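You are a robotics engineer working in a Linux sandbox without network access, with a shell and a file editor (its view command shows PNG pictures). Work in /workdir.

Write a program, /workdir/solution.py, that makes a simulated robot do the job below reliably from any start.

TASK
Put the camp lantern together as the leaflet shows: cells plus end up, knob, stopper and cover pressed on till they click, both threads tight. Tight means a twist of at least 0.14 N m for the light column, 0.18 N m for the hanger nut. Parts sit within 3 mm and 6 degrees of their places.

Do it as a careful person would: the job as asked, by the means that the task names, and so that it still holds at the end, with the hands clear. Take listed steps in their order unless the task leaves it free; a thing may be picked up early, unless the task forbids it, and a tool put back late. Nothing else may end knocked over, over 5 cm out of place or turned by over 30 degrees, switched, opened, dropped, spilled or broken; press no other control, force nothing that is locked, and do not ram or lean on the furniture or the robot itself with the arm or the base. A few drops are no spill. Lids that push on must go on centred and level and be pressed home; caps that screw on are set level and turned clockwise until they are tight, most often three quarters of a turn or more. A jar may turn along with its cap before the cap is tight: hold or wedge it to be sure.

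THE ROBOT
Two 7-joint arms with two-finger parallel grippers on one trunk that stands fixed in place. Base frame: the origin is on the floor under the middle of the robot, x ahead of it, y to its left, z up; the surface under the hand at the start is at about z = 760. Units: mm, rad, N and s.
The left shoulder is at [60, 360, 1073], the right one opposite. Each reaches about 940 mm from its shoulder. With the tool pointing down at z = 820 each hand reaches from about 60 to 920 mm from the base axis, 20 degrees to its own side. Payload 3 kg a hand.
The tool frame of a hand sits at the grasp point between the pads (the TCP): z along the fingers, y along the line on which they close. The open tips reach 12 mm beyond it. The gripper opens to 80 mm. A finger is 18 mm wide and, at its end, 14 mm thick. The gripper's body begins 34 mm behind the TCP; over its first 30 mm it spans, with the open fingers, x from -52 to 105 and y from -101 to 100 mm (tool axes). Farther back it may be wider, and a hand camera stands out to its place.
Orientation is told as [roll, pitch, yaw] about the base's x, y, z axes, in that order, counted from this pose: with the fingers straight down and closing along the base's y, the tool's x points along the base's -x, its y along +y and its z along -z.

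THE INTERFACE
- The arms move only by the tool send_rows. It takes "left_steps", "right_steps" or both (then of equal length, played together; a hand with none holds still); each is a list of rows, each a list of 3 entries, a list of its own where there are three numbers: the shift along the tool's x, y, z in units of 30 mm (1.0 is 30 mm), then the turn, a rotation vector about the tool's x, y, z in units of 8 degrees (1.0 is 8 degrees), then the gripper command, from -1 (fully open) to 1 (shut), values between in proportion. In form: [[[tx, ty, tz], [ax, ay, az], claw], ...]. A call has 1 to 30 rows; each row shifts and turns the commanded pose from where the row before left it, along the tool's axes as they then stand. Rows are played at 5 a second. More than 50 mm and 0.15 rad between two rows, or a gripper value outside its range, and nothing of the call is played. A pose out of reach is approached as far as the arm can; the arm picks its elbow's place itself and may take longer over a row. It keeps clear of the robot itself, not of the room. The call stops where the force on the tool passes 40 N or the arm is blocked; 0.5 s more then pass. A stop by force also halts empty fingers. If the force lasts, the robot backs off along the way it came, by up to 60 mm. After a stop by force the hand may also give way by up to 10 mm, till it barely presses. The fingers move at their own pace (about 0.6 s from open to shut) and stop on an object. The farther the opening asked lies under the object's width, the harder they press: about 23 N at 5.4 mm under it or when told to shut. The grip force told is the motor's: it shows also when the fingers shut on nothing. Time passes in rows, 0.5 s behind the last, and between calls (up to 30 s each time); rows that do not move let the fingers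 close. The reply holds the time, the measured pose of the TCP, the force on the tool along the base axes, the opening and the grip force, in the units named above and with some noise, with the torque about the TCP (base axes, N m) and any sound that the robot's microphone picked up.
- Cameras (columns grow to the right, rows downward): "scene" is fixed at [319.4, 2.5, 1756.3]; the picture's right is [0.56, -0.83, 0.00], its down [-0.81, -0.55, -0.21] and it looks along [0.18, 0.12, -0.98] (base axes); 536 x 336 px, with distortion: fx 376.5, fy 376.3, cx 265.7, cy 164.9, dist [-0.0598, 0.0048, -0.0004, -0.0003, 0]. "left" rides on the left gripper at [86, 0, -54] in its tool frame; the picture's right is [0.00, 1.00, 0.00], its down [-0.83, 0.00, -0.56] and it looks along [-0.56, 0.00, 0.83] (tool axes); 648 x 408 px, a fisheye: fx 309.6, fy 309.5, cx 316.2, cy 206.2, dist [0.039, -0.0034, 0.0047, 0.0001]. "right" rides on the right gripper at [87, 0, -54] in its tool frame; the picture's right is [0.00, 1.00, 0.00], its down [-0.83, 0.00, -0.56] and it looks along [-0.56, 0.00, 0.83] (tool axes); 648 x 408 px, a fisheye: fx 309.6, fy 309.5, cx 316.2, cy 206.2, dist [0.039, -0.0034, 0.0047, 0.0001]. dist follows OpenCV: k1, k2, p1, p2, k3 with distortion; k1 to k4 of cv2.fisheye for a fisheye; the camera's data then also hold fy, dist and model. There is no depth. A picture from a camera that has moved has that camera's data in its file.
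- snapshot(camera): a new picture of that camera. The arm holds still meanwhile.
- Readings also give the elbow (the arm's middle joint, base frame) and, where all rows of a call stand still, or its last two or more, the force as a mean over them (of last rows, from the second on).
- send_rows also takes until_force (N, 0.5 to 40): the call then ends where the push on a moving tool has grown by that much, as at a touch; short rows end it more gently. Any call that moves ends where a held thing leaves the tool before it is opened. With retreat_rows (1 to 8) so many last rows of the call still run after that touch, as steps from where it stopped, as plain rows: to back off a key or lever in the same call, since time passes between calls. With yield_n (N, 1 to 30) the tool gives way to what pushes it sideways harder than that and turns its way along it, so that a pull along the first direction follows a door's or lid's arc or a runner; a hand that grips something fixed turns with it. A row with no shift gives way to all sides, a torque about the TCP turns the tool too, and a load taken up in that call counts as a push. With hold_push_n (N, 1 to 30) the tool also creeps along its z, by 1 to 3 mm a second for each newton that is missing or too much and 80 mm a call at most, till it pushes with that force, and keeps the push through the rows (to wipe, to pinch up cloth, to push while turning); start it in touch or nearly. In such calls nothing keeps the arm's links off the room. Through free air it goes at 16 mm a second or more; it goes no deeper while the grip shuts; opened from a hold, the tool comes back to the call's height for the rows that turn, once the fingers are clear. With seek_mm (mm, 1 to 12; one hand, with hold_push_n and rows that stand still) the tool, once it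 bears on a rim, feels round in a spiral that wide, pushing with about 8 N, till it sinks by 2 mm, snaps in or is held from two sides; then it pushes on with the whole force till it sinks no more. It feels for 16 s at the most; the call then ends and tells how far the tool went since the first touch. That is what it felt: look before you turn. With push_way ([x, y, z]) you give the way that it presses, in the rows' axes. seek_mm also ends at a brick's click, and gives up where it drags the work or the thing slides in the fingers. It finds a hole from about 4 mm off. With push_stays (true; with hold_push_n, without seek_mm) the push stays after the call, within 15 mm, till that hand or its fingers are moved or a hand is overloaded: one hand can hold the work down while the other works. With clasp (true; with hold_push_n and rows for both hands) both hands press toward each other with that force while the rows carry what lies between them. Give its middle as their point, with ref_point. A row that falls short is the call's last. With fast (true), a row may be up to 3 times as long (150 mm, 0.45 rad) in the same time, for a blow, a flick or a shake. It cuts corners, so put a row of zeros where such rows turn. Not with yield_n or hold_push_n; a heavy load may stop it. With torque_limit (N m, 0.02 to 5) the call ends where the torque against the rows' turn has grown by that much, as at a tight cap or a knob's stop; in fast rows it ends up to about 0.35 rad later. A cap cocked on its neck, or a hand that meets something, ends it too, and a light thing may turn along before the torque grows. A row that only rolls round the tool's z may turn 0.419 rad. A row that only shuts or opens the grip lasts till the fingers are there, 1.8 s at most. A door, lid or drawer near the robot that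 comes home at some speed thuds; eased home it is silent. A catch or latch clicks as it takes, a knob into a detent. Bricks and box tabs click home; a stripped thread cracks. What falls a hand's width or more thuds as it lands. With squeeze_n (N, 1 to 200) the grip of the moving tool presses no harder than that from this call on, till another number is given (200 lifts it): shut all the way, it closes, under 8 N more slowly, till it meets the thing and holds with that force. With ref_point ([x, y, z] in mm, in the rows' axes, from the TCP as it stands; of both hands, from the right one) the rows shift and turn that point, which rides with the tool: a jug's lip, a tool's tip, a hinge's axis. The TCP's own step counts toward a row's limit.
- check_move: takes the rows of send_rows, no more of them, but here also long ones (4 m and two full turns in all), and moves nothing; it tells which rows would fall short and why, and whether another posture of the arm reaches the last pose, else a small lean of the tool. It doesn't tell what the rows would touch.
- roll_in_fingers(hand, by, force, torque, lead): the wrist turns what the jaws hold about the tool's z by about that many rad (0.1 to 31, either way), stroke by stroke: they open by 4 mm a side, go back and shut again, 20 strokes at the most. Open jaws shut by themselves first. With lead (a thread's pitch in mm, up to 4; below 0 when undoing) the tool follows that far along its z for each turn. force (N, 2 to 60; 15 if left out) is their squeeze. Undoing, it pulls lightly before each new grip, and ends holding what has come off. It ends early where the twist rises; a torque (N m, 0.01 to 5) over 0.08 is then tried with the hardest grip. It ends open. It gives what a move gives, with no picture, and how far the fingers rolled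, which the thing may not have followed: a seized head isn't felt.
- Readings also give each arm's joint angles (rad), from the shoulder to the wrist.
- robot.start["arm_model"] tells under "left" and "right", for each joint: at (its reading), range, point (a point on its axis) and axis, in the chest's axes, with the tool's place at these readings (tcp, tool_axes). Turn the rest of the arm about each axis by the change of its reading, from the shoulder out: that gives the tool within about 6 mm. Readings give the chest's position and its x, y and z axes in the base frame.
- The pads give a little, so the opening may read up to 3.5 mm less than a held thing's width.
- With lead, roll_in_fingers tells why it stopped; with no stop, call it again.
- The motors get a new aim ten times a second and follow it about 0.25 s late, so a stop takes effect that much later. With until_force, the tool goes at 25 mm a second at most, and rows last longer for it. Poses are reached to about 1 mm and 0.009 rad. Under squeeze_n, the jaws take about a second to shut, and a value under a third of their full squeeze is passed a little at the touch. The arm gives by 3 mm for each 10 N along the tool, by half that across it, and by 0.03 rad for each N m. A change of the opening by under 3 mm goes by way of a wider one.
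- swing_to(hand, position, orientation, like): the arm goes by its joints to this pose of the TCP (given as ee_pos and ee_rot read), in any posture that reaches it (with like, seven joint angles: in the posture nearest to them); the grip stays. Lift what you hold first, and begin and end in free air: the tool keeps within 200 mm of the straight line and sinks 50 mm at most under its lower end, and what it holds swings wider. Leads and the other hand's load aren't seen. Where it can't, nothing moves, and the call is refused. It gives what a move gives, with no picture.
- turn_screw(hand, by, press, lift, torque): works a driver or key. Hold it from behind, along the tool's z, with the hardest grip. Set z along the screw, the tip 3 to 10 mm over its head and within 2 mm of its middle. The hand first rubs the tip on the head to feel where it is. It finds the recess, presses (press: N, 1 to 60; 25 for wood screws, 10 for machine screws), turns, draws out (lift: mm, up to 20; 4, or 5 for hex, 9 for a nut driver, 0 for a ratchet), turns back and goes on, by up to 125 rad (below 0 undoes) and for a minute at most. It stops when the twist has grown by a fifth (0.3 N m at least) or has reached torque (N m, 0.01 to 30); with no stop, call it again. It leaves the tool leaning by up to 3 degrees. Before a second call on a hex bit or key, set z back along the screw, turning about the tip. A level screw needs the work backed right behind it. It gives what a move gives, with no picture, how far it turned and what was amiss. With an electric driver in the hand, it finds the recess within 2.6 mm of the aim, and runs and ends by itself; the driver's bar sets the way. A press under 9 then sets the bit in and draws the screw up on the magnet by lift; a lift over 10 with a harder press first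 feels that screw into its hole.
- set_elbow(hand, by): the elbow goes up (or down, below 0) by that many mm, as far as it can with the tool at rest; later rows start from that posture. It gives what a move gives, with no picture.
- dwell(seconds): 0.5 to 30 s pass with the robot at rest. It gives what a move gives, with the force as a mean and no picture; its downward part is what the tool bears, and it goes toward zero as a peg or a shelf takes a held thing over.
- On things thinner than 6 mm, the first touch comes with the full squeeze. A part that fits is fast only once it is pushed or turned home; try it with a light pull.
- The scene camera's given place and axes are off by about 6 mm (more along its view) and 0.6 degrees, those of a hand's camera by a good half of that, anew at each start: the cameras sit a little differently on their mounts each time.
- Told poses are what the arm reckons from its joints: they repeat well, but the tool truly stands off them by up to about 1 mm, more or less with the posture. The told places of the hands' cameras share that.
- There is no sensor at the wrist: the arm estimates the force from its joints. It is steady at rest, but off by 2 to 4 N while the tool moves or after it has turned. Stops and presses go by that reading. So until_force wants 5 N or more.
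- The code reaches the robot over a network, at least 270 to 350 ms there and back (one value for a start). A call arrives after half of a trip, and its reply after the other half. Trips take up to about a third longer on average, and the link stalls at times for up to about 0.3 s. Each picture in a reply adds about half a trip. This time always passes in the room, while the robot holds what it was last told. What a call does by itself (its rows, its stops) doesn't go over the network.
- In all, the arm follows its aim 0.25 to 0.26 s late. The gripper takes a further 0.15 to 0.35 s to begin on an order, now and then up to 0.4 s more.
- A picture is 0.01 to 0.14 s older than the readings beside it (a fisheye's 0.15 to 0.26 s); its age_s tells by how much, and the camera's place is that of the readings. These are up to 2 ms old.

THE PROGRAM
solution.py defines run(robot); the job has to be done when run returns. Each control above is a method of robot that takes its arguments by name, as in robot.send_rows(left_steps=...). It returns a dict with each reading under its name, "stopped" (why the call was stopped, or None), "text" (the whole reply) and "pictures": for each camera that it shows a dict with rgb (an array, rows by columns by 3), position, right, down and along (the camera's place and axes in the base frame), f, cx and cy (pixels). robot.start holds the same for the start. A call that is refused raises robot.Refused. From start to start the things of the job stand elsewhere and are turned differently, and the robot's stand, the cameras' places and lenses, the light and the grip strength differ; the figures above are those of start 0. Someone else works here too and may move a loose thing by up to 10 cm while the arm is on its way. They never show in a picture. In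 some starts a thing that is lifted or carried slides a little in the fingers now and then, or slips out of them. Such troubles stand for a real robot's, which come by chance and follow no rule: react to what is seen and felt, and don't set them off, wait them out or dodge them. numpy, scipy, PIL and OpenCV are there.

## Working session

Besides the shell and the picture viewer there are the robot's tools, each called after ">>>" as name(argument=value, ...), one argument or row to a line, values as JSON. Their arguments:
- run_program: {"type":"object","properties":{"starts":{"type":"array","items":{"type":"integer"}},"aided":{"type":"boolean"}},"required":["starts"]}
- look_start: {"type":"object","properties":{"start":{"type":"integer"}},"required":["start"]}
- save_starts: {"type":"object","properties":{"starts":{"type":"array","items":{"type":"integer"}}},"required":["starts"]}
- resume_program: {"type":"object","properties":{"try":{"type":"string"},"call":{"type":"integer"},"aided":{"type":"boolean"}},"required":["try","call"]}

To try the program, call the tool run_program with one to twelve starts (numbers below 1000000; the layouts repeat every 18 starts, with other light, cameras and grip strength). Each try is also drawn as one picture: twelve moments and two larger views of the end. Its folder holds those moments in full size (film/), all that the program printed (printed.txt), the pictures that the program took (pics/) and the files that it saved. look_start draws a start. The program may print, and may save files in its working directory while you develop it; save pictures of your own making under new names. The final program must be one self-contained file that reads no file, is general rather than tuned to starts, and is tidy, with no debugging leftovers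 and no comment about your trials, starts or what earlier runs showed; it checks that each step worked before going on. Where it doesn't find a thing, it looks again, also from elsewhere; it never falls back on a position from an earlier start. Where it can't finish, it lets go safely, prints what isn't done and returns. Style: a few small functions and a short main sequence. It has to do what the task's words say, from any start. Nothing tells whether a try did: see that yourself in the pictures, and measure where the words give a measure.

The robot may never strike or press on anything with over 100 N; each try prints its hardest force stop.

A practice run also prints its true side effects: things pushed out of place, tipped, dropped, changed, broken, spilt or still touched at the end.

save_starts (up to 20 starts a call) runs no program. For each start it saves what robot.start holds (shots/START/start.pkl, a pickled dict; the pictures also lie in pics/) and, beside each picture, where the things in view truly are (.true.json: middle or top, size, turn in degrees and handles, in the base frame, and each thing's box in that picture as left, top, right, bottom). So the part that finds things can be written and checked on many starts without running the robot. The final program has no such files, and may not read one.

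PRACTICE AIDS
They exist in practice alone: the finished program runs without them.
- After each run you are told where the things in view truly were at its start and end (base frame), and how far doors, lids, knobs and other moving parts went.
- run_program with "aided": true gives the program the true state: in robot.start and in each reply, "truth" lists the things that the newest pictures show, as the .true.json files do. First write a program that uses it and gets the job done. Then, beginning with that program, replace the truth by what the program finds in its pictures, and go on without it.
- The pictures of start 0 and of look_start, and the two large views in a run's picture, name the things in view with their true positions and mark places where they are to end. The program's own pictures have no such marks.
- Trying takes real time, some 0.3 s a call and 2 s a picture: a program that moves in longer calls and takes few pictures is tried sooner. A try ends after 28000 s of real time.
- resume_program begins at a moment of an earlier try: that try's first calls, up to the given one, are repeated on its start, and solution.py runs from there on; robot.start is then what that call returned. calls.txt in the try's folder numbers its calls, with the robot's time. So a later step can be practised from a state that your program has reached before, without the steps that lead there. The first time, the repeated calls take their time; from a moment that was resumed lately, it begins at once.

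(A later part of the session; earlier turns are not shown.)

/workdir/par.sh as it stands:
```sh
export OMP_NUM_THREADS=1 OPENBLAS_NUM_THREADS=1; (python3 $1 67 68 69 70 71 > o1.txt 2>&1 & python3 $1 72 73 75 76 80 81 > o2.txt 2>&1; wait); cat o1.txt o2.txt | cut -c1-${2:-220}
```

```bash
cd /workdir && cat src/f_plan.py src/i_main.py
```

```text
# ---------------------------------------------------------------- choosing the moves

# The part, the arm, the tool's pose in the part's frame, the pose that the part is to get, and how awkward it all is.
Plan = namedtuple("Plan", "part arm grip goal cost")
NO_PLAN = Plan(None, None, None, None, np.inf)
MOST_LEAN = 50


class Relief:
    """The height of everything on the bench."""

    def __init__(self, ground, parts):
        heights = np.maximum(ground, heights_of(parts))
        self.grown = {margin: grown(heights, margin) for margin in (2, 7, 18)}

    def rise(self, poses, points, margin):
        """How far points, carried by each of the poses, would have to rise to clear all within a margin."""
        points = apply(poses, points)
        return (self.grown[margin][cell_of(points)] - points[..., 2]).max(-1)

    def crowding(self, poses, opening):
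        """How tight a place each of these poses is for the hand: infinite where it does not fit."""
        cost = np.where(lean_of(poses @ FINGERS_DOWN) < MOST_LEAN, 0.0, np.inf)
        for margin, room, weight in ((2, 0.4, 1e9), (7, 5, 0.2), (18, 10, 0.05)):
            fits = cost < 1e3
            cost[fits] += weight * (self.rise(poses[fits], hand_points(opening), margin) + room).clip(0, 12)
        return np.where(cost < 1e3, cost, np.inf)


def opening_for(name):
    return KINDS[name].width + (8 if name in ("knob", "stopper") else 11)


def setbacks(name, tilt, upright):
    """How far the grasp point may stay back from a part's axis, and the cost of that: the fingertips must get well round it."""
    if upright or tilt == 180:
        return [(back, back / 7) for back in ((3.5, 7) if tilt % 180 else (0,))]
    sine, cosine, enough = np.sin(np.radians(tilt)), abs(np.cos(np.radians(tilt))), min(KINDS[name].width / 2 - 1, 8)
    backs = {depth: 12 - (depth - 9.2 * cosine) / sine for depth in (12, 8, 6, 4)}
    return [(back, back / 14 + 0.8 * max(enough - depth, 0)) for depth, back in backs.items() if back < 17]


@lru_cache(maxsize=None)
def grips_of(name, upright):
    """Poses of the tool at which it can hold a part, in the part's frame, and how awkward each is."""
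    kind, options = KINDS[name], []
    tilts = (0, 10, 20, 30, 40, 48) if upright else (30, 40, 48, 60, 75, 90, 105, 120, 135, 150, 180)
    for (rank, height), tilt, side in product(enumerate(kind.grips[:1 if upright else None]), tilts, (1, -1)):
        for back, cost in setbacks(name, tilt, upright):
            grip = shift(z=height) @ turn(y=side * tilt) @ FINGERS_DOWN @ shift(z=-back)
            points = apply(grip, hand_points(opening_for(name)))
            if (side > 0 or tilt % 180) and depth_in(SHAPES[name].solids + SHAPES[name].bulk, points).max() < -1.5:
                spins = range(0, 360, 15 if upright and name != "stopper" else 90)
                options += [(turn(z=spin) @ grip, cost + tilt / 8 * upright + rank / 4) for spin in spins]
                if upright:
                    break
    return tuple(map(np.array, zip(*options)))


def hover_pose(name, tool, lift):
    """From where the hand's camera sees both a held part and its place: a wide part is held aside."""
    hover = shift(z=lift) @ tool
    hover[..., :2, 3] -= 70 * unit(tool[..., :2, 0]) * (name in ("cover", "roof"))
    return hover


def choose_plan(bench, part, goals, lift, most_tilt=180, penalty=lambda tools: 0):
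    """The least awkward way to take a part and bring it to one of the goals, coming from so high above."""
    relief, opening = bench.relief(but=part), opening_for(part.name)
    grips, costs = grips_of(part.name, part.upright)
    usable = (lean_of(grips @ FINGERS_DOWN) < most_tilt + 1) & (abs((part.pose @ grips)[:, 2, 1]) < 0.3)
    grips, tools = grips[usable], part.pose @ grips[usable]
    costs = costs[usable] + relief.crowding(tools, opening)
    options = [(cost + 0.6 * (arm is not bench.working), arm, grip) for arm in bench.arms
               for grip, cost in zip(grips, costs + arm.effort(tools, shift(z=70) @ tools))]
    best, unsteady = NO_PLAN, np.where(lean_of(goals) < 45, lean_of(goals) / 6, 0)
    for cost, arm, grip in sorted(options, key=lambda option: option[0]):
        if cost >= best.cost - 0.5:
            break
        tools = goals @ grip
        total = cost + unsteady + penalty(tools) + arm.effort(tools, hover_pose(part.name, tools, lift))
        total[total < best.cost] += relief.crowding(tools[total < best.cost], opening)
        if total.min() < best.cost:
            best = Plan(part, arm, grip, goals[total.argmin()], total.min())
    return best


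def lift_for(bench, step):
    """How far above its seat a part is clear of the lantern."""
    return height_of(bench.lantern.shape) + 15 - step.seat[2, 3]


def plan_fitting(bench, step):
    """The best way to take a part for a step straight to its seat."""
    lantern, mouth = bench.lantern, apply(step.seat, (step.guide + 10) * UP)

    def blindness(tools):
        """Column and globe must not hide a rod's hole from the camera."""
        eyes = apply(inv(lantern.pose) @ tools, [CAMERA])[:, 0]
        return 12 * screened(lantern.shape.solids, mouth, eyes, 6) if step.name == "rod" else 0

    seats = np.array([lantern.pose @ step.seat @ turn(z=spin) for spin in range(0, 360, KINDS[step.name].period)])
    parts = [part for part in bench.loose if part.name == step.name and (part.upright or part.name == "rod")]
    most_tilt = 0 if step.hold == "thread" else 180
    plans = [choose_plan(bench, part, seats, lift_for(bench, step), most_tilt, blindness) for part in parts]
    return min([NO_PLAN, *plans], key=lambda plan: plan.cost)


def free_spots(bench, part, shunned):
    """A few bare places on the mat for a part, well away from other things and from the shunned points."""
    things = (np.maximum(bench.ground, heights_of(bench.parts(but=part))) > MAT + 1) | bench.racks
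    radius = norm(apply(part.pose, hull_of(part.shape))[:, :2] - part.middle[:2], axis=1).max()
    places, spots = floor_plan(MAT), []
    score = distance_from(things).clip(0, 70 + radius)
    score -= sum((170 - norm(places[..., :2] - point[:2], axis=2)).clip(0) for point in shunned) / 2
    score[distance_from(things | ~bench.mat) < radius + 15] = -np.inf
    while len(spots) < 4 and np.isfinite(score.max()):
        spots.append(places.reshape(-1, 3)[score.argmax()])
        score[norm(places - spots[-1], axis=2) < 70] = -np.inf
    return spots


def plans_aside(bench, part, shunned):
    """Ways to stand a part on a free spot, and for a fallen one also ways to lay it there."""
    tips = [np.eye(4)]
    if not part.upright and height_of(part.shape) < 30:
        tips += [turn(*lean) for lean in ((12, 0), (-12, 0), (0, 12), (0, -12))]
    groups = [[turn(z=spin) @ resting(part.shape, tip) for tip in tips for spin in range(0, 360, 45)]]
    if not part.upright:
        groups += [[pose] for pose in attitudes(part.name, part.shape, False)[::9] if lean_of(pose) < 135]
    spots = free_spots(bench, part, shunned)
    plans = [choose_plan(bench, part, np.array([shift(*spot) @ pose for spot in spots for pose in group]), 60)
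             for group in groups if spots]
    return [plan for plan in plans if plan.arm]


def look_ahead(bench, step, depth):
    """The first move of the cheapest way to a step, with up to `depth` things set elsewhere before it."""
    wanted = [part for part in bench.loose if part.name == step.name]
    best = plan_fitting(bench, step)
    best = best._replace(cost=min(best.cost, 40 if any(part.upright for part in wanted) else 80))
    busy = [place_of(bench.lantern.pose @ step.seat)] + [part.middle for part in wanted]
    for part in bench.loose if depth else ():
        if min(norm((part.middle - point)[:2]) for point in busy) < 130 + part.shape.solids[0].a:
            for aside in plans_aside(bench, part, [point for point in busy if norm(point - part.middle) > 1]):
                cost, pose = aside.cost / 2 + (7 if part.name == "rod" else 4), part.pose
                if cost < best.cost:
                    part.pose = straightened(part.shape, aside.goal)
                    cost += look_ahead(bench, step, depth - 1).cost
                    part.pose = pose
                    best = aside._replace(cost=cost) if cost < best.cost else best
    return best


def next_move(bench, step):
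    """The plan for a step, or for a move that makes way for it. Of a fallen rod, the handier end is taken for the top."""
    if not any(part.name == step.name for part in bench.loose):
        raise Trouble(f"no {step.name} is in sight")
    for rod in [part for part in bench.loose if part.name == step.name == "rod" and not part.upright]:
        cost = look_ahead(bench, step, 1).cost
        rod.turn_over()
        if look_ahead(bench, step, 1).cost > cost:
            rod.turn_over()
    for depth in range(3):
        plan = look_ahead(bench, step, depth)
        if plan.cost < 9 + 15 * depth:
            break
    if not plan.arm:
        raise Trouble(f"there is no way to fit the {step.name}")
    return plan


# The arm, the tool's pose in the base's frame, the well that it hooks, how that is shifted, and how awkward it all is.
Drag = namedtuple("Drag", "arm hook well move cost")
# Poses of the tool, seen from a well, with the edge of one open fingertip sunk into it so that it pulls toward -x.
HOOKS = [turn(z=skew) @ shift(-3.5, 0, 34.5) @ turn(y=-25) @ shift(9, aside, 12) @ turn(z=flip) @ FINGERS_DOWN
         for skew in (0, -20, 20) for aside in (-47, 47) for flip in (0, 180)]


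def dragged(pose, well, move):
    """The poses of the base while one of its wells is drawn along a straight line. It swings after that like a trailer."""
    way = [pose]
    for _ in range(8):
        point = apply(way[-1], well)
        lever = point - apply(way[-1], (0, -8, 0))
        spin = np.degrees(np.cross(lever, move / 8)[2] / (lever @ lever + 62 ** 2))
        way.append(shift(*point + move / 8) @ turn(z=spin) @ shift(*-point) @ way[-1])
    return np.array(way)


def site_cost(bench, pose):
    """How awkward the work will be with the base at this pose."""
    relief = Relief(bench.ground, [Part("base", bench.lantern.shape, pose), *bench.loose])
    cost = sum(max(0, 125 - norm((part.middle - place_of(pose))[:2])) / 15 for part in bench.loose if part.name == "rod")
    for step in LEAFLET[:2]:
        grips, costs = grips_of(step.name, True)
        tools = pose @ step.seat @ grips
        costs = costs + relief.crowding(tools, opening_for(step.name))
        cost += min(12, *((costs + arm.effort(tools)).min() for arm in bench.arms))
    top = place_of(pose) + 250 * UP
    return cost + min(30, *(3 * arm.effort(shift(*top) @ turn(z=arm.easy_heading(top)) @ FINGERS_DOWN) for arm in bench.arms))


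def plan_drawing(bench):
    """A way to draw the base over bare mat to a place where the work is much easier, if there is one."""
    base, bottom = bench.lantern, hull_of(bench.lantern.shape) * [1, 1, 0]
    things = (np.maximum(bench.ground, heights_of(bench.loose)) > MAT + 1) | bench.racks
    room, relief = distance_from(things), bench.relief(but=base)
    needed = min(room[cell_of(apply(base.pose, bottom))].min() - 2, 12)
    best = Drag(None, None, None, None, site_cost(bench, base.pose) - 3)
    for well, length, course in product(np.c_[WELLS, np.zeros(4)], (50, 90, 130), range(-40, 41, 20)):
        move = apply(turn(z=course), (-length, 0, 0))
        way = dragged(base.pose, well, move)
        clear = room[cell_of(apply(way, bottom))].min(1)
        on_mat = bench.mat[cell_of(apply(way[-1], bottom))].all()
        if move @ base.pose[:3, :3] @ well < 0 or clear.min() < needed or clear[-1] < 12 or not on_mat:
            continue
        site = site_cost(bench, way[-1]) + abs(wrap(bearing(way[-1, :2, 0]) - bearing(base.pose[:2, 0]))) / 30
        for hook, arm in product(HOOKS, bench.arms) if site < best.cost else ():
            tools = np.array([shift(*apply(pose, well)) @ turn(z=course) @ hook for pose in way])
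            cost = site + (arm.effort(tools) + relief.crowding(tools, 80)).max() / 2 + abs(wrap(heading_of(hook), 180)) / 40
            if cost < best.cost:
                best = Drag(arm, inv(base.pose) @ tools[0], well, move, cost)
    return best
# ---------------------------------------------------------------- the job

def left_to_do(bench):
    return ([f"tighten the {LEAFLET[bench.done - 1].name}"] * bench.slack + ["press the catch home"] * bench.sprung
            + [f"put in the {step.name}" for step in LEAFLET[bench.done:]])


def advance(bench):
    """Make one move toward the finished lantern. Round the bare column, the cover is pressed home with the globe."""
    if bench.slack:
        return screw(bench)
    if bench.sprung and LEAFLET[bench.done - 1].name != "column":
        return press_home(bench)
    if bench.done == 0 and bench.drags < 4 and (drag := plan_drawing(bench)).arm:
        return draw_base(bench, drag)
    step = LEAFLET[bench.done]
    plan = next_move(bench, step)
    if not take(bench, plan):
        return
    if norm(place_of(plan.goal - bench.lantern.pose @ step.seat)) < 1:
        fit(bench, plan, step)
    else:
        measure(bench, plan.part, [set_down(bench, plan.arm, plan.goal)])


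def put_away(bench, arm):
    """Set the held part down where it came from, or else on a free spot."""
    part = arm.part
    spots = free_spots(bench, part, [place_of(bench.lantern.pose)])
    goals = np.array([part.pose] + [shift(*spot) @ turn(z=spin) for spot in spots for spin in range(0, 360, 45)])
    tools = goals @ inv(arm.held)
    costs = arm.effort(tools) + bench.relief(but=part).crowding(tools, opening_for(part.name))
    costs[0] = 50 if bench.racks[cell_of(part.middle)] or part.pose[2, 3] > MAT + 20 else 0
    set_down(bench, arm, goals[costs.argmin()])


def back_off(bench):
    """Put away what a hand holds, and lift both hands clear."""
    for arm in bench.arms:
        with suppress(Trouble):
            if arm.part:
                put_away(bench, arm)
        with suppress(Trouble):
            if arm.part:
                arm.feel(shift(z=-300) @ arm.pose, 6)
            arm.part = None
            arm.open(arm.width + 8)
            fly(bench, arm, arm.rest)


def work(bench):
    """Go on till all is done. After any trouble, clear the hands and look everything over anew."""
    troubles, known = [], False
    for _ in range(4 * len(LEAFLET)):
        try:
            if not known:
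                survey(bench)
                known = True
            advance(bench)
        except Trouble as trouble:
            print(f"Trouble: {trouble}.")
            troubles, known = troubles + [(bench.done, str(trouble))], False
            back_off(bench)
            if len(troubles) > 11 or troubles.count(troubles[-1]) > 3:
                return
        if not left_to_do(bench):
            return


def run(robot):
    bench = Bench(robot)
    work(bench)
    back_off(bench)
    print("Not done: " + ", ".join(left_to_do(bench)) if left_to_do(bench) else "The lantern is put together.")
```

```bash
cd /workdir && cat src/g_bench.py
```

```text
# ---------------------------------------------------------------- the bench

class Bench:
    """The arms, and what is known of the things before them."""

    def __init__(self, robot):
        self.sounds, self.working = [], None
        self.arms = [Arm(robot, side, self.sounds) for side in ("left", "right")]
        self.ground, self.mat, self.racks = np.full(CELLS, MAT + 110, np.float32), None, None
        self.lantern, self.loose, self.done, self.slack = None, [], 0, False
        self.first, self.drags, self.ghosts, self.grips = Record([], []), 0, [], {}

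    @property
    def snapped(self):
        """Whether a catch has taken, to judge by the last sound."""
        return self.sounds[-1:] == ["snap"]

    @property
    def sprung(self):
        """Whether a catch has come open, to judge by the last sound."""
        return self.sounds[-1:] == ["pop"]

    def count_in(self, more):
        """Count one more part as put in, or one less."""
        self.done += more
        self.lantern.shape = lantern_shape(LEAFLET[:self.done])
        self.slack = more > 0 and LEAFLET[self.done - 1].hold == "thread"
        if more < 0 and LEAFLET[self.done].hold == "click":
            self.sounds.clear()

    def parts(self, but=None):
        return [part for part in (self.lantern, *self.loose) if part not in (None, but)]

    def relief(self, but=None):
        return Relief(self.ground, self.parts(but))


def rise_needed(bench, arm, poses, margin):
    """How far the hand and what it holds would have to rise from these poses to clear all within a margin."""
    points = hand_points(round(arm.width))
    if arm.part:
        points = np.vstack([points, apply(arm.held, hull_of(arm.part.shape))])
    return bench.relief(but=arm.part).rise(poses, points, margin)


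def route(bench, arm, goal):
    """A way to a pose over the top of all that is between."""
    way = np.array([arm.pose] + arm.path(arm.pose, goal, 36))
    floor = way[:, 2, 3] + rise_needed(bench, arm, way, 18) + 25
    heights = np.maximum(way[:, 2, 3], ndimage.maximum_filter1d(floor, 3))
    way[:, 2, 3] = np.minimum(np.maximum.accumulate(heights), np.maximum.accumulate(heights[::-1])[::-1])
    return way[0], *way, way[-1], goal


def fly(bench, arm, goal):
    """Go to a pose. If the arm winds itself up on the way, unwind it and go on."""
    arm.unwind()
    try:
        arm.move(*route(bench, arm, goal))
    except Stopped:
        if not arm.wound:
            raise
        arm.unwind()
        arm.move(*route(bench, arm, goal))


def travel(bench, arm, goal):
    """Go to a pose, with the other arm out of the way."""
    for other in bench.arms:
        if other is not arm and norm(place_of(other.pose) - place_of(other.rest)) > 20:
            fly(bench, other, other.rest)
    bench.working = arm
    fly(bench, arm, goal)


def peek(bench, arm, point, headings, pitch=0, distance=190, subject=None):
    """Look at a point from one of the headings, as nearly as reach and room allow."""
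    options = list(product(enumerate(headings), (0, -12, -24, -36, 15)))
    poses = np.array([sight(point, heading, pitch + more, distance) for (_, heading), more in options])
    lifts = (bench.relief().rise(poses, hand_points(80), 18) + 25).clip(0)
    poses[:, 2, 3] += lifts
    costs = arm.effort(poses) / 2 + lifts / 80 + [rank / 4 + abs(more) / 30 for (rank, _), more in options]
    for k, eye in enumerate(apply(poses, [CAMERA])[:, 0]) if subject else ():
        corners = apply(subject.pose, hull_of(subject.shape))[::3]
        costs[k] += 3 * np.any([screened(solids, apply(inv(pose), eye), apply(inv(pose), corners))
                                for solids, pose in screens_of(bench.parts(but=subject))], 0).mean()
    if not np.isfinite(costs.min()):
        return []
    arm.claw = -1.0
    travel(bench, arm, poses[costs.argmin()])
    return [arm.look()]


def calibrate(bench, arm, part, views):
    """Find how the camera sits on its mount, from views all round a large part."""
    point, close = apply(part.pose, part.shape.solids[0].z1 * UP), []
    for heading, pitch in ((100, 0), (35, 25), (-30, -5), (-100, 15)):
        heading = arm.easy_heading(point) + heading * arm.sign
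        close += peek(bench, arm, point, (heading, heading - 20, heading + 20), pitch, 200)
    if len(close) < 3 or fit_mount(part.shape, part.pose, close + views).support < 0.6:
        arm.mount[:] = np.eye(4)
        raise Trouble(f"the {arm.side} camera could not be calibrated on the {part.name}")
    arm.calibrated = True


def leads(bench, name):
    """The poses at which parts of a kind were last seen. One that slipped over its seat may have dropped right in."""
    poses = [part.pose for part in bench.parts() if part.name == name and part not in bench.ghosts]
    for part in bench.loose:
        if part.name == name and part.slipped is not None:
            seat = bench.lantern.pose @ LEAFLET[bench.done].seat
            poses += [seat] * bool(norm(place_of(part.slipped - seat)[:2]) < 10)
    return poses


def doubt(bench, part):
    """What speaks against a find: that it is far from where its like was last, or where a close look showed none."""
    poses = [pose for old in bench.parts() if old.name == part.name for pose in (old.pose, old.slipped) if pose is not None]
    distance = min([norm(place_of(pose - part.pose)[:2]) for pose in poses] or [0])
    return min(distance / 2000, 0.15) + 0.1 * sum(ghost.name == part.name and ghost.is_at(part.pose, 10) for ghost in bench.ghosts)


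def take_stock(bench, views, names):
    """Find the lantern and the loose parts of these kinds. True if none is missing."""
    scan, parts, complete = Scan(views, bench.first), [], True
    for name in names:
        count = sum(step.name == name for step in LEAFLET[bench.done:]) + (name == "base")
        shape = lantern_shape(LEAFLET[:bench.done]) if name == "base" else SHAPES[name]
        found = scan.find(name, shape, count, parts, "rod" in names and name != "base", leads(bench, name)) if count else []
        found.sort(key=lambda entry: doubt(bench, entry[1]) - entry[0])
        parts += [part for _, part in found[:count]]
        complete &= len(found) >= count
    for part in parts:
        part.pose = straightened(part.shape, part.pose)
        part.bed(scan.mat)
    bench.lantern = next((part for part in parts if part.name == "base"), None)
    bench.loose = [part for part in parts if part is not bench.lantern]
    bench.mat = scan.mat
    if "rod" in names:
        slim = [part for part in parts if part.name in ("cell", "rod")]
        bench.racks = grown(heights_of(slim), 12) > 0 if bench.racks is None else bench.racks
        bench.ground = scan.ground(parts)
    return complete


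def sweep(bench, arm, x, y, heading):
    """Views of an arm's half of the bench, from places that are shifted and turned by so much."""
    spots = [(690, 300), (690, 60), (460, 60), (460, 300)]
    return [view for ahead, aside in spots
            for view in peek(bench, arm, (ahead + x, 30 + arm.sign * (aside + y), MAT), (heading * arm.sign, 0), 12, 340)]


def confirm(bench, part):
    """Measure a part from close by. False if it is not there."""
    arm = min(bench.arms, key=lambda arm: norm(arm.shoulder - part.middle))
    views = [view for turns in ((60, 30, 90), (-60, -30, -90))
             for view in peek(bench, arm, part.middle, arm.easy_heading(part.middle) + np.array(turns), subject=part)]
    with suppress(Trouble):
        return not views or not measure(bench, part, views)
    return False


def survey(bench):
    """Look over the whole bench and find everything; look again from elsewhere while something is missing."""
    views = []
    for offsets in ((0, 0, 0), (70, 40, 25), (-60, 70, -25)):
        for arm in sorted(bench.arms, key=lambda arm: arm is not bench.working):
            views += sweep(bench, arm, *offsets)
        if not all(arm.calibrated for arm in bench.arms):
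            take_stock(bench, views, ("cover", "base", "roof"))
            for arm in bench.arms[::-1]:
                if not arm.calibrated and bench.parts():
                    part = min(bench.parts(), key=lambda part: norm(part.middle - [520, 300 * arm.sign, MAT]) + 400 * (part is bench.lantern))
                    calibrate(bench, arm, part, [view for view in views if view.mount is arm.mount])
        if take_stock(bench, views, KINDS) and all(confirm(bench, part) for part in bench.loose if not part.settled):
            break
    if not bench.lantern:
        raise Trouble("the lantern's base is not in sight")
    if not bench.first.views:
        bench.first = Record(views, screens_of(bench.parts()))


def best_attitude(bench, part, views, screens):
    """From afar a small part looks much the same whichever side is up: try all sides on the close views."""
    shape, spot = part.shape, shift(*part.middle[:2], MAT if bench.mat[cell_of(part.middle)] else TABLE)
    poses = [search(shape, spot @ pose, views, spot, grid(7.5, 7.5, 0, 0, 0, 0, pitch=1.5), screens)
             for upright in (True, False) for pose in attitudes(part.name, shape, upright)]
    poses.sort(key=lambda pose: -evidence(shape, pose, views, screens))
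    poses = [locate(Part(part.name, shape, pose), views, screens, 3) for pose in [part.pose, spot] + poses[:6]]

    def merit(pose):
        gap = abs(apply(pose, hull_of(shape))[:, 2].min() - spot[2, 3])
        return evidence(shape, pose, views, screens) - 0.01 * min(gap, 7) - 0.06 * (part.name == "nut" and lean_of(pose) > 30)
    return max(poses, key=merit)


def best_nearby(part, views, screens):
    """A fallen part may lie or lean rather differently than it seemed to from afar, or even stand."""
    middle = shift(z=height_of(part.shape) / 2)
    starts = [*(part.pose @ middle @ scatter(14, 7, 8)), shift(*part.middle)]
    poses = [locate(Part(part.name, part.shape, start @ inv(middle)), views, screens, 7.5) for start in starts]
    return max(poses, key=lambda pose: evidence(part.shape, pose, views, screens))


def is_reversed(cell, views, screens):
    """Whether the views show a cell's ends the other way round than its pose. Only the minus end is purple."""
    vote = 0
    for view, (z, side) in product(views, ((0, -1), (height_of(cell.shape), 1))):
        ring = apply(cell.pose, outline(disc(3.5, z), 2.0)[0] + z * UP)
        facing = side * cell.pose[:3, 2] @ unit(place_of(view.pose) - ring.mean(0))
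        if facing > 0.3 and view.shows(ring, screens).all():
            red, green, blue = np.log(sample(view.rgb, view.project(ring)[None])[0] + 8).T
            vote += side * facing * np.sign(np.median((red + blue) / 2 - green) - 0.12)
    return vote > 0


def trace(bench, rod, views, screens):
    """A lying rod mirrors the bench in its flanks, so it has no clear outline: fit it as a pale stripe.
    Its pose, and whether it is there."""
    length = height_of(rod.shape)
    along, middle = np.outer(np.linspace(-10, length + 10, 43), UP), shift(z=length / 2)
    wanted = np.where(abs(along[:, 2] - length / 2) < length / 2 - 1, 1, -1)
    images = [np.log(cv2.GaussianBlur(view.rgb, None, 1) + 8) @ np.float32([-0.7, 0, 1]) for view in views]
    weights = [wanted * view.shows(apply(rod.pose, along) + 3 * UP, screens) for view in views]

    def stripe(poses):
        line, total = apply(poses, along) + 2 * UP, 0
        for view, image, weight in zip(views, images, weights):
            side = unit(np.cross(poses[:, None, :3, 2], line - place_of(view.pose)))
            left, *inner, right = (sample(image, view.project(line + aside * side)) for aside in (-6, -2, 0, 2, 6))
            total += np.tanh((np.mean(inner, 0) - np.maximum(left, right)).clip(0) / 0.2) @ weight
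        return total / (np.clip(weights, 0, 1).sum() + 10)

    pose = rod.pose
    for size in (6, 5, 3, 2, 1, 1, 0.5):
        poses = pose @ middle @ scatter(1000, size, size) @ inv(middle)
        ends = apply(poses, [0 * UP, length * UP])
        gaps = ends[..., 2] - KINDS["rod"].width / 2 - np.where(bench.mat[cell_of(ends)], MAT, TABLE)
        pose = poses[(stripe(poses) - 0.008 * abs(gaps).clip(0, 12).sum(1)).argmax()]
    return straightened(rod.shape, pose), stripe(pose[None])[0] > 0.4


def outlined(bench, part, views, screens):
    """The pose of a part by its edges, and whether it is there."""
    shape, pose = part.shape, locate(part, views, screens, 7.5)
    faint = evidence(shape, pose, views, screens) < 0.18
    if part.name == "stopper" or part.name in ("knob", "nut") and (faint or lean_of(pose) > 30):
        pose = best_attitude(bench, part, views, screens)
    elif faint and not part.settled:
        pose = best_nearby(part, views, screens)
    pose = straightened(shape, pose)
    spread = [3, 3, 3, 1, 1, 3] if lean_of(pose) > 0.5 else [3, 3, 0.25, 0.02, 0.02, 3]
    pose = refine(shape, pose, views, shift(*apply(pose, height_of(shape) / 2 * UP)), spread, screens).pose
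    return pose, evidence(shape, pose, views, screens) > 0.135 and evidence(shape, pose, views[-1:], screens) > 0.1


def measure(bench, part, views):
    """Fit a loose part to close views of it."""
    fitter = trace if part.name == "rod" and 45 < lean_of(part.pose) < 135 else outlined
    pose, there = fitter(bench, part, views, screens_of(bench.parts(but=part)))
    if not there:
        bench.ghosts.append(part)
        raise Trouble(f"the {part.name} is not where it was seen")
    period, spin = KINDS[part.name].period, step_of(inv(part.pose) @ pose)[5]
    if period == 15:
        period = 1e-3 if lean_of(pose) < 30 else 180
    part.pose = pose @ turn(z=wrap(spin, period) - spin)
    if part.name == "cell" and is_reversed(part, views, screens_of(bench.parts(but=part))):
        part.turn_over()
    part.bed(bench.mat)


def track(bench, views):
    """Fit the lantern to close views of it. It may have been pushed or turned a little."""
    lantern, fits = bench.lantern, []
    screens = screens_of(part for part in bench.loose if part is not bench.working.part)
    for spin in (0, -8, 8, -16, 16, -24, -32, -40, -48, -56):
        pose = lantern.pose @ turn(z=spin)
        fits.append(refit(lantern.shape, pose, views, pose, [3, 3, 1, 0.02, 0.02, 3], screens, grid(7.5, 7.5, 3, 0, 0, 4.5, pitch=1.5)))
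        if fits[-1].support > 0.6:
            break
    best = max(fits, key=lambda fit: fit.support)
    if best.support < 0.45:
        raise Trouble("the lantern is not where it was seen")
    lantern.pose = best.pose


def check_hold(bench, arm, view):
    """Measure how the held part sits in the fingers. It may have slid or swung."""
    part, pose = arm.part, arm.pose @ arm.held
    axes, across = arm.pose.copy(), arm.pose[:3, 1]
    axes[:3, 2] = unit(pose[:3, 2] - across * (across @ pose[:3, 2]))
    axes[:3, 0] = np.cross(across, axes[:3, 2])
    swing = np.ptp(hull_of(part.shape), axis=0).max() / 45
    spin = 3 if part.name in ("cover", "roof") else 0.5
    fit = refit(part.shape, pose, [view], axes, [0.35, 0.3, 1, 0.3, swing, spin], screens_of(bench.parts(but=part)),
                grid(0, 0, 9, 0, 0, spin), grid(0, 0, 9, 0, 9, spin), grid(4, 0, 9, 0, 9, spin))
    arm.held = inv(arm.pose) @ fit.pose
    view.screens.append((part.shape.solids, fit.pose))
```

```bash
cd /workdir && cat src/h_work.py; cat wrap.py
```

```text
# ---------------------------------------------------------------- the work

THREAD_TRAVEL, STROKE = 4.2, 285
# How high a threaded part is held, the twist that counts as tight (N m), and a grip (N) that slips at well over that.
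THREADS = {"column": (69, 0.14, 24), "nut": (19, 0.18, 27)}
# Where to aim in turn, along and across the camera's line of sight, while a part does not find its guide.
AIMS = ((0, 0), (1, 0), (-1, 0), (0, 1), (0, -1), (2, 0), (-2, 0), (1.2, 1.2), (-1.2, -1.2), (1.2, -1.2), (-1.2, 1.2))
# The parts by which the lantern can be pressed together.
PRESSERS = ("knob", "stopper", "cover", "globe", "roof")


def take(bench, plan):
    """Look at a part from two sides, grip it and lift it. False if the look shows that the plan must change.
    To get round a part that lies, the fingertips go right down to the bench."""
    arm, part, opening = plan.arm, plan.part, opening_for(plan.part.name)
    tool = part.pose @ plan.grip
    side = -np.sign(arm.roll(tool) or 1)
    views = peek(bench, arm, part.middle, heading_of(tool) + side * np.array([65, -65, 95, -95, 40, -40]), subject=part)
    if not part.upright:
        views += peek(bench, arm, part.middle, bearing(part.pose[:2, 2]) + np.array([0, 180, 25, 205, -25, 155]), -20, subject=part)
    height = max(bench.relief().rise(tool, hand_points(width), 18) for width in (80, 10)) + 20
    travel(bench, arm, shift(z=height) @ tool)
    measure(bench, part, views + [arm.look()])
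    tool, turned = part.pose @ plan.grip, norm(step_of(inv(tool) @ part.pose @ plan.grip)[3:])
    if turned > 20 or not np.isfinite(bench.relief(but=part).crowding(tool[None], opening)[0] + arm.effort(tool)):
        return False
    arm.claw = 1 - opening / 40
    arm.move(shift(z=height - 8) @ tool)
    arm.move(shift(z=height - 12) @ tool)
    if not arm.feel(shift(z=0 if part.upright else -2.5) @ tool, 9) and arm.pose[2, 3] > tool[2, 3] + 3:
        arm.failed.append(tool)
        raise Trouble(f"the hand met something on its way to the {part.name}")
    if not part.upright and (arm.halted or arm.push > 2.5):
        arm.rise(0.3 * max(arm.push, 0) + 0.5)
    arm.shut()
    if not arm.holds(part):
        bench.ghosts.append(part)
        raise Trouble(f"the fingers found no {part.name}")
    arm.part = part
    arm.held = nudge(step_of(inv(arm.pose) @ tool) * [1, 0, 1, 0, 1, 0]) @ inv(plan.grip)
    arm.rise(24, stride=8)
    return True


def offset(arm, seat):
    """Where the held part is, seen from its seat."""
    return place_of(inv(seat) @ arm.pose @ arm.held)


def line_up(arm, seat, height):
    """Bring the held part to rest just so high over its seat."""
    for more in (2, 1, 0.5, 0):
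        arm.move(seat @ shift(z=height + more) @ inv(arm.held), stride=10, settle=3)
        if norm(offset(arm, seat)[:2]) < 0.3:
            break


def enter(bench, arm, step, sight_in):
    """Lower the held part into its guide. If it lands on the rim, look again and aim a little aside.
    Only a short part can feel round for the way in: a long one would swing in the fingers."""
    depth = {"click": 0.5, "weight": -1.2, "thread": THREAD_TRAVEL + 0.2}[step.hold]
    short = norm(place_of(arm.held)) < 35

    def is_in():
        return offset(arm, seat)[2] < max(depth, 0) + 1.8 or step.hold == "click" and bench.snapped

    for aim in AIMS[:3 if short else None]:
        seat = shift(*apply(turn(z=heading_of(arm.pose)), (*aim, 0))) @ sight_in()
        line_up(arm, seat, step.guide + 1.5)
        for force in (5, 8):
            arm.feel(seat @ shift(z=depth) @ inv(arm.held), force, stride=4)
            if is_in():
                return
        if short:
            arm.stand(2, hold_push_n=6, seek_mm=4, push_way=(-arm.pose[2, :3]).tolist())
            if is_in():
                return
        arm.rise(step.guide + 5 - offset(arm, seat)[2], stride=8)
    arm.failed.append(seat @ inv(arm.held))
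    raise Trouble(f"the {arm.part.name} does not go in")


def click(bench, arm):
    """Press till the catch is heard, if need be once more from higher up, then ease off to a light push."""
    for count in range(14):
        if bench.snapped or (arm.push > 18 and count > 6):
            break
        arm.rise(9 if arm.push > 18 else -1.5, stride=5)
    arm.rise(0.3 * (arm.push - 3))
    return bench.snapped


def let_go(bench, arm, name):
    """Open the fingers, rise clear and look back."""
    arm.part = None
    arm.open(opening_for(name))
    clear = bench.relief().rise(arm.pose, hand_points(80), 18) + 30
    arm.move(shift(z=15) @ arm.pose, stride=8)
    arm.rise(max(clear, 70) - 15)
    arm.open(80)
    return arm.look()


def inspect(bench, arm, view):
    """How high over its seat the newest part is. If it is not there, it no longer counts as put in."""
    step, lantern, views = LEAFLET[bench.done - 1], bench.lantern, [view]
    shape, heights = SHAPES[step.name], np.outer(np.arange(-2, step.guide + 3, 0.5), [0, 0, 1, 0, 0, 0])
    for _ in range(2):
        track(bench, views)
        seat = lantern.pose @ step.seat
        screens = [(lantern_shape(LEAFLET[:bench.done - 1]).solids, lantern.pose), *screens_of(bench.loose)]
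        pose = refit(shape, seat, views, seat, [0.5, 0.5, 2, 0.5, 0.5, 1], screens, heights).pose
        if evidence(shape, pose, views, screens) > 0.1:
            return (inv(seat) @ pose)[2, 3]
        views += peek(bench, arm, place_of(seat), heading_of(arm.pose) + np.array([60, -60, 100, -100]))
    bench.count_in(-1)
    raise Trouble(f"the {step.name} is not in its place")


def fit(bench, plan, step):
    """Bring the held part to its seat, press it home if it clicks, let go and check it."""
    arm, part, lantern = plan.arm, plan.part, bench.lantern
    place, lift, views = inv(lantern.pose) @ plan.goal, lift_for(bench, step), []

    def sight_in():
        views.append(arm.look())
        check_hold(bench, arm, views[-1])
        track(bench, views[-2:])
        return lantern.pose @ place

    hover = hover_pose(part.name, plan.goal @ inv(arm.held), lift)
    extra = max(0, rise_needed(bench, arm, hover, 7) + 12)
    lift += extra
    travel(bench, arm, shift(z=extra) @ hover)
    seat = sight_in()
    arm.move(seat @ shift(z=lift) @ inv(arm.held), stride=25)
    arm.feel(seat @ shift(z=step.guide + 5) @ inv(arm.held), 9)
    if step.hold == "click":
        bench.sounds.clear()
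    enter(bench, arm, step, sight_in)
    if step.hold == "click" and not click(bench, arm):
        bench.sounds.clear()
        raise Trouble(f"the {part.name} does not click")
    if step.name in PRESSERS and bench.sprung:
        click(bench, arm)
    bench.loose.remove(part)
    bench.count_in(1)
    bench.grips[step.name] = arm, place @ plan.grip
    height = inspect(bench, arm, let_go(bench, arm, step.name))
    if height > 2.5 + THREAD_TRAVEL * bench.slack:
        print(f"The {part.name} is not home yet.")
        part.pose = lantern.pose @ place @ shift(z=height)
        bench.loose.append(part)
        bench.count_in(-1)


def revisit(bench, arm, name, grip):
    """Look at the lantern and bring the open fingers round one of its parts. `grip` is in the lantern's frame."""
    arm.claw = -1.0
    travel(bench, arm, shift(z=50) @ bench.lantern.pose @ grip)
    track(bench, [arm.look()])
    arm.open(opening_for(name))
    arm.held = inv(grip)
    if not arm.feel(shift(z=4) @ bench.lantern.pose @ grip, 9) and offset(arm, bench.lantern.pose)[2] > 7:
        raise Trouble(f"the hand met something on its way to the {name}")
    line_up(arm, bench.lantern.pose, -1)


def press_home(bench):
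    """Press a catch that has sprung open till it clicks again."""
    name = [step.name for step in LEAFLET[:bench.done] if step.name in PRESSERS][-1]
    arm, grip = bench.grips[name]
    revisit(bench, arm, name, grip)
    arm.shut(5)
    arm.shut()
    clicked = click(bench, arm)
    track(bench, [let_go(bench, arm, name)])
    if not clicked:
        raise Trouble(f"the catch under the {name} does not click")


def mean_twist(arm):
    """The mean twist on the wrist toward the end of a slow clockwise turn."""
    arm.spin(35, pace=4)
    return np.mean([(arm.spin(2.5), arm.twist)[1] for _ in range(12)])


def screw(bench):
    """Run the newest part down its thread with a grip so light that it slips at the end, then twist it tight, slowly.
    The wrist's own drag is measured over the same turn with open fingers."""
    step = LEAFLET[bench.done - 1]
    (height, needed, force), (arm, grip) = THREADS[step.name], bench.grips[step.name]
    revisit(bench, arm, step.name, step.seat @ shift(z=height) @ turn(z=heading_of(grip)) @ FINGERS_DOWN)

    def reach_back(wrist):
        arm.open(opening_for(step.name))
        arm.spin(arm.wrist - wrist)

    for strokes in (4, 0, 3):
        for _ in range(strokes):
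            reach_back(145)
            arm.shut(4.5)
            arm.spin(STROKE)
        reach_back(95)
        idle = mean_twist(arm)
        reach_back(95)
        arm.shut(4.5)
        arm.shut(force)
        arm.rise(-1.2)
        if tight := mean_twist(arm) - idle > 0.75 * needed:
            break
    if inspect(bench, arm, let_go(bench, arm, step.name)) > 2.5 + 3 * bench.sprung or not tight:
        raise Trouble(f"the {step.name} is not tight")
    bench.slack = False


def set_down(bench, arm, goal):
    """Set the held part down at a pose on the bench."""
    part = arm.part
    travel(bench, arm, shift(z=45) @ goal @ inv(arm.held))
    check_hold(bench, arm, arm.look())
    arm.move(shift(z=20) @ goal @ inv(arm.held), stride=15)
    arm.feel(shift(z=-4) @ goal @ inv(arm.held), 5, stride=3)
    part.pose = straightened(part.shape, arm.pose @ arm.held)
    return let_go(bench, arm, part.name)


def draw_base(bench, drag):
    """Set a fingertip into a well of the base and draw that to a better place."""
    arm, base = drag.arm, bench.lantern
    bench.drags += 1
    views = peek(bench, arm, base.middle, arm.easy_heading(base.middle) + np.array([0, 30, -30]), -12, 220)
    travel(bench, arm, shift(z=70) @ base.pose @ drag.hook)
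    views.append(arm.look())
    base.pose = locate(base, views, screens_of(bench.loose), 7.5)
    track(bench, views)
    arm.held = inv(drag.hook)
    arm.move(shift(z=14) @ base.pose @ drag.hook, stride=25)
    line_up(arm, base.pose, 7)
    arm.feel(shift(z=-3) @ base.pose @ drag.hook, 5, stride=2)
    start = shift(z=0.7) @ arm.pose
    if offset(arm, base.pose)[2] < 2:
        arm.feel(shift(*drag.move) @ start, 18)
    base.pose = dragged(base.pose, drag.well, place_of(arm.pose - start) * [1, 1, 0])[-1]
    arm.rise(80)
    track(bench, [arm.look()])


"""dev wrapper: logs what lantern.py does"""
import sys,time,pickle,os,functools,copy; sys.path.insert(0,'/workdir')
import numpy as np
import lantern as L
from lantern import *
np.set_printoptions(suppress=True,precision=1,linewidth=200)
NAMES={'lantern base':'base','purple cell':'cell','frosted globe':'globe','guard rod':'rod','lantern roof':'roof','dimmer knob':'knob','port stopper':'stopper','battery cover':'cover','light column':'column','hanger nut':'nut'}
S=dict(t=0,n=0,truth=[],dump=0,text='')
def pp(T): return f'{np.round(T[:3,3],1)} y{bearing(T[:2,0]):.1f} l{lean_of(T):.1f}'
def note(*a):
    with open('log.txt','a') as f: print(*a,file=f)
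def log(*a): note(f'[{S["n"]} {S["t"]:.0f}s]',*a)
class Enough(Exception): pass
def said(*a):
    print(f'[{S["n"]} {S["t"]:.0f}s]',*a,flush=True);log(*a)
    S['troubles']=S.get('troubles',0)+str(a[0]).startswith('Trouble')
    if S['troubles']>=S.get('most',4): raise Enough
L.print=said
class Spy:
    def __init__(s,r): s.r=r;s.start=r.start;s.Refused=r.Refused
    def __getattr__(s,k):
        def call(**kw):
            x=getattr(s.r,k)(**kw);S['n']+=1;S['t']=x.get('time',S['t'])
            if k=='snapshot': S['truth']=x.get('truth',[])
            else: S['text']=x['text'];S['last']=x
            if x.get('heard'): log('   HEARD',x['heard'])
            if x.get('stopped') and 'until_force' not in kw: log('   STOPPED',x['stopped'])
            if 'out of reach' in x['text']: log('   OUT OF REACH',re.findall('[^.\n]*out of reach[^\n]*',x['text'])[0][:260],[np.round(x[h+'_joint angles'],2).tolist() for h in ('left','right') if h+'_steps' in kw],[x[h+'_ee_pos'] for h in ('left','right') if h+'_steps' in kw])
            return x
        return call
def true_of(part):
    c=[t for t in S['truth'] if NAMES.get(t['name'])==part.name]
    if not c: return ''
    m=apply(part.pose,[0,-16,19]) if part.name=='base' else apply(part.pose,[0,0,17]) if part.name=='nut' else part.middle
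    t=min(c,key=lambda t:norm(t['centre']-m));return f'| err {m-t["centre"]} yaw {t["yaw"]} tilt {t["tilt"]}'
def dump(tag,*things):
    S['dump']+=1;pickle.dump(things,open(f'd{S["n"]:04d}_{tag}.pkl','wb'))
def _get(v): d=dict(v.__dict__);d['rgb']=v.rgb.astype(np.uint8);return d
def _set(v,d): v.__dict__.update(d);v.rgb=v.rgb.astype(np.float32)
View.__getstate__=_get;View.__setstate__=_set
def _aget(a): d=dict(a.__dict__);d['robot']=None;return d
Arm.__getstate__=_aget
def _bget(b):
    d=dict(b.__dict__);d['first']=Record([],[]);d['ground']=(d['ground']-700).clip(0,255).astype(np.uint8);return d
def _bset(b,d): b.__dict__.update(d);b.ground=b.ground.astype(np.float32)+700
Bench.__getstate__=_bget;Bench.__setstate__=_bset
def hook(name,before=None,after=None):
    f=getattr(L,name)
    @functools.wraps(f)
    def g(*a,**k):
        t0=time.process_time();x=before(*a,**k) if before else None
        r=f(*a,**k)
        if after: after(r,x,time.process_time()-t0,*a,**k)
        return r
    setattr(L,name,g)
last={}
hook('evidence',after=lambda r,x,t,*a,**k:last.update(ev=r))
hook('refit',after=lambda r,x,t,*a,**k:last.update(fit=r))
hook('fit_mount',after=lambda r,x,t,sh,p,vs:log('mount',step_of(vs[0].mount).round(2).tolist(),'support %.2f'%r.support,len(vs)))
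def stock(r,x,t,b,vs,names):
    log('stock',r,'%.0fs cpu'%t)
    if 'rod' in names:
        dump('stock',b,vs)
        for p in b.parts(): note('      ',p.name,pp(p.pose),'%.2f'%getattr(p,'rated',0))
hook('take_stock',after=stock)
import fcntl,ctypes
_stock=L.take_stock
def gated(*a):
    while True:
        for k in (0,1):
            with open(f'/tmp/gate{k}','w') as f:
                try: fcntl.flock(f,fcntl.LOCK_EX|fcntl.LOCK_NB)
                except OSError: continue
                try: return _stock(*a)
                finally: ctypes.CDLL(None).malloc_trim(0)
        os.system('sleep 1')
L.take_stock=gated
_find=Scan.find
def find(s,*a):
    r=_find(s,*a)
    for q,p in r: p.rated=q
    return r
Scan.find=find
hook('plan_drawing',after=lambda r,x,t,b:log('drawing',r.arm and (r.arm.side,r.well,r.move,pp(dragged(b.lantern.pose,r.well,r.move)[-1])),'%.1f'%r.cost))
def nm(r,x,t,b,step):
    log(f'=== step {b.done} {step.name}: {r.part.name} {pp(r.part.pose)} {r.arm.side} tilt {lean_of(r.grip@FINGERS_DOWN):.0f} -> {pp(r.goal)} cost {r.cost:.1f} ({t:.0f}s)');dump('plan',b)
hook('next_move',after=nm)
def mb(b,p,vs): dump('measure_'+p.name,b,p,vs);return p.pose.copy()
hook('measure',mb,lambda r,x,t,b,p,vs:log('  measure',p.name,pp(p.pose),'moved',step_of(inv(x)@p.pose),'ev %.2f'%last['ev'],true_of(p)))
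def tb(b,vs): dump('track',b,vs);return b.lantern.pose.copy()
hook('track',tb,lambda r,x,t,b,vs:log('  track',pp(b.lantern.pose),'moved',step_of(inv(x)@b.lantern.pose),'sup %.2f'%last['fit'].support,true_of(b.lantern)))
def hb(b,a,v): dump('hold_'+a.part.name,b,a,v);return a.held.copy()
def ha(r,x,t,b,a,v):
    q=Part(a.part.name,a.part.shape,a.pose@a.held)
    log('  hold',a.part.name,'tip moved',(a.held-x)[:3,3],'turn',step_of(a.held@inv(x))[3:],'sup %.2f'%last['fit'].support,'w',a.width,true_of(q))
hook('check_hold',hb,ha)
hook('line_up',after=lambda r,x,t,a,seat,h:log('  lined',offset(a,seat)))
_feel=Arm.feel
def feel(a,goal,force,stride=5.0):
    r=_feel(a,goal,force,stride);log('  feel',force,'free' if r else 'TOUCH','short',(a.pose-goal)[:3,3],'F',np.array(S['last'][a.side+'_ft_force']));return r
Arm.feel=feel
hook('click',after=lambda r,x,t,b,a,*k:log('  click',r,'push',a.push))
hook('mean_twist',after=lambda r,x,t,a:log('  twist %.3f'%r,'wrist %.0f'%a.wrist,'N',S['last'][a.side+'_finger_force'],'push',a.push))
def ib(b,a,v): dump('inspect',b,a,v);return LEAFLET[b.done-1]
def ia(r,step,t,b,a,v):
    q=Part(step.name,SHAPES[step.name],b.lantern.pose@step.seat@shift(z=r))
    log('  inspect',step.name,'height %.1f'%r,'ev %.2f'%last['ev'],'sup %.2f'%last['fit'].support,true_of(q))
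hook('inspect',ib,ia)
def sb(b): log('=== screw');dump('screw',b)
hook('screw',sb)
def pb(b): log('=== press_home');dump('press',b)
hook('press_home',pb)
hook('confirm',after=lambda r,x,t,b,p:log('  confirm',p.name,r))
import random
FORCED={}
_play=Arm.play;_fit=L.fit
def play(a,steps,**o):
    if S.get('drop') and a.part and len(steps)>4:
        S['drop']=False;k=S['rnd'].randint(2,min(len(steps),27)-1)
        rows=[[(s[:3]/30).tolist(),(s[3:]/8).tolist(),1.0 if i<k-2 else 1-opening_for(a.part.name)/40] for i,s in enumerate(steps[:k+3])]
        a.note(a.robot.send_rows(**{a.side+'_steps':rows}));log('FORCED DROP',a.part.name,'row',k,'of',len(steps),pp(a.pose@a.held));steps=[np.zeros(6)]*5
    return _play(a,steps,**o)
Arm.play=play
def fit_(b,plan,step):
    if b.done in S.get('forced',[]): S['forced'].remove(b.done);S['drop']=True
    try: return _fit(b,plan,step)
    finally: S['drop']=False
L.fit=fit_
def force():
    s=int(os.getcwd().split('start')[-1]) if 'start' in os.getcwd() else 0
    S['rnd']=random.Random(s);S['forced']=list(FORCED.get(s,[]))
def run(robot):
    force()
    try: L.run(Spy(robot))
    except Enough: print('given up')
    log('end','cpu %.0f'%time.process_time())
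```

```bash
cd /workdir && cat t34.py t33.py t2.py; time bash par.sh t34.py 300
```

```text
"""offline: can the fallen parts of run 054 be planned for?"""
from t22 import *
for s in map(int,sys.argv[1:]):
    b0,views,close,T,drops,fp=case(s);b=pickle.load(open(f'found/f{s}.pkl','rb'));o=[]
    for c,vs in close:
        t=min(T,key=lambda t:norm(c-t['centre']));ps=[p for p in b.loose if p.name==NAMES[t['name']] and norm(mid(p)-c)<30]
        if not ps or len(vs)<2 or t['tilt']<3 and c[2]<810: continue
        p=min(ps,key=lambda p:norm(mid(p)-c))
        try: L.measure(b,p,vs)
        except Trouble: o.append(f'{p.name} REJECTED');continue
        q=copy.copy(b);q.loose=[x for x in b.loose if x is p or x.name!=p.name and any(y.name==x.name and norm(y.middle-x.middle)<15 for y in fp)]
        step=[x for x in L.LEAFLET if x.name==p.name][0];t0=time.time()
        try: r=L.next_move(q,step);r=f'{r.part.name} {"fit" if norm(place_of(r.goal-b.lantern.pose@step.seat))<1 else "aside"} l{lean_of(r.goal):.0f} c{r.cost:.0f}'
        except Trouble as e: r='NO PLAN'
        o.append(f"{p.name}{np.int_(c).tolist()} l{lean_of(p.pose):.0f} -> {r} ({time.time()-t0:.0f}s)")
    print(s,'; '.join(o),flush=True)
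from dev import *
import wrap
L.print=print;wrap.log=lambda *a:None;wrap.note=lambda *a:None;wrap.dump=lambda *a:None
def lb(f):
    b=pickle.load(open(f,'rb'))[0];b.__dict__.setdefault('first',Record([],[]))
    for p in b.parts(): p.slipped=None
    return b
if __name__=='__main__':
  for f in sys.argv[1:]:
    b=lb(f);p=L.next_move(b,LEAFLET[b.done]);a=p.arm;t=p.part.pose@p.grip;g=p.goal@p.grip
    print(f,a.side,'now',pp(a.pose),'h%.0f roll %.0f'%(heading_of(a.pose),a.roll(a.pose)),np.round(a.joints,2))
    for n,x in (('tool',t),('goal',g)): print('  ',n,x[:3,3],'z',x[:3,2],'h%.0f roll %.0f strain %.2f'%(heading_of(x),a.roll(x),a.strain(x)))
from dev import *
import time
for s in map(int,sys.argv[1:]):
    b=fake_bench(s);t0=time.time();o=[];P=b.lantern.pose
    c0=site_cost(b,P);p=plan_drawing(b)
    o.append(f'site {c0:.0f}')
    if p.arm:
        G=dragged(P,p.well,p.move)[-1];o.append(f'DRAW {p.arm.side[0]} {p.move[:2].round()} {wrap(bearing(G[:2,0])-bearing(P[:2,0])):.0f} ->{p.cost:.0f} roll {p.arm.roll(P@p.hook):.0f} ({time.time()-t0:.0f}s)');b.lantern.pose=G
    for _ in range(30):
        if b.done==len(LEAFLET): break
        step=LEAFLET[b.done]
        try: plan=next_move(b,step)
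        except Trouble as e:
            o.append(step.name.upper()+'!');b.loose.remove([q for q in b.loose if q.name==step.name][0]);b.done+=1;b.lantern.shape=lantern_shape(LEAFLET[:b.done]);continue
        t=lean_of(plan.grip@FINGERS_DOWN);b.working=plan.arm
        if norm(place_of(plan.goal)-place_of(b.lantern.pose@step.seat))<1:
            b.loose.remove(plan.part);b.done+=1;b.lantern.shape=lantern_shape(LEAFLET[:b.done])
            if t>1 or plan.cost>6: o.append(f'{step.name}:{plan.arm.side[0]}{t:.0f}({plan.cost:.0f})')
        else:
            o.append(f'[{plan.part.name}->{plan.goal[:2,3].round()} lean {lean_of(plan.goal):.0f} {plan.arm.side[0]}{t:.0f}({plan.cost:.0f})]');plan.part.pose=straightened(plan.part.shape,plan.goal)
    print(s-18,place_of(P)[:2].round(),round(bearing(P[:2,0])),' '.join(o),'%.0fs'%(time.time()-t0),flush=True)
Traceback (most recent call last):
  File "/workdir/t34.py", line 9, in <module>
    try: L.measure(b,p,vs)
         ~~~~~~~~~^^^^^^^^
  File "/workdir/wrap.py", line 53, in g
    if after: after(r,x,time.process_time()-t0,*a,**k)
              ~~~~~^^^^^^^^^^^^^^^^^^^^^^^^^^^^^^^^^^^
  File "/workdir/wrap.py", line 89, in <lambda>
    hook('measure',mb,lambda r,x,t,b,p,vs:log('  measure',p.name,pp(p.pose),'moved',step_of(inv(x)@p.pose),'ev %.2f'%last['ev'],true_of(p)))
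                                                                                                                     ~~~~^^^^^^
KeyError: 'ev'
Traceback (most recent call last):
  File "/workdir/t34.py", line 9, in <module>
    try: L.measure(b,p,vs)
         ~~~~~~~~~^^^^^^^^
  File "/workdir/wrap.py", line 53, in g
    if after: after(r,x,time.process_time()-t0,*a,**k)
              ~~~~~^^^^^^^^^^^^^^^^^^^^^^^^^^^^^^^^^^^
  File "/workdir/wrap.py", line 89, in <lambda>
    hook('measure',mb,lambda r,x,t,b,p,vs:log('  measure',p.name,pp(p.pose),'moved',step_of(inv(x)@p.pose),'ev %.2f'%last['ev'],true_of(p)))
                                                                                                                     ~~~~^^^^^^
KeyError: 'ev'
real	0m0.692s
user	0m1.067s
sys	0m0.204s
```

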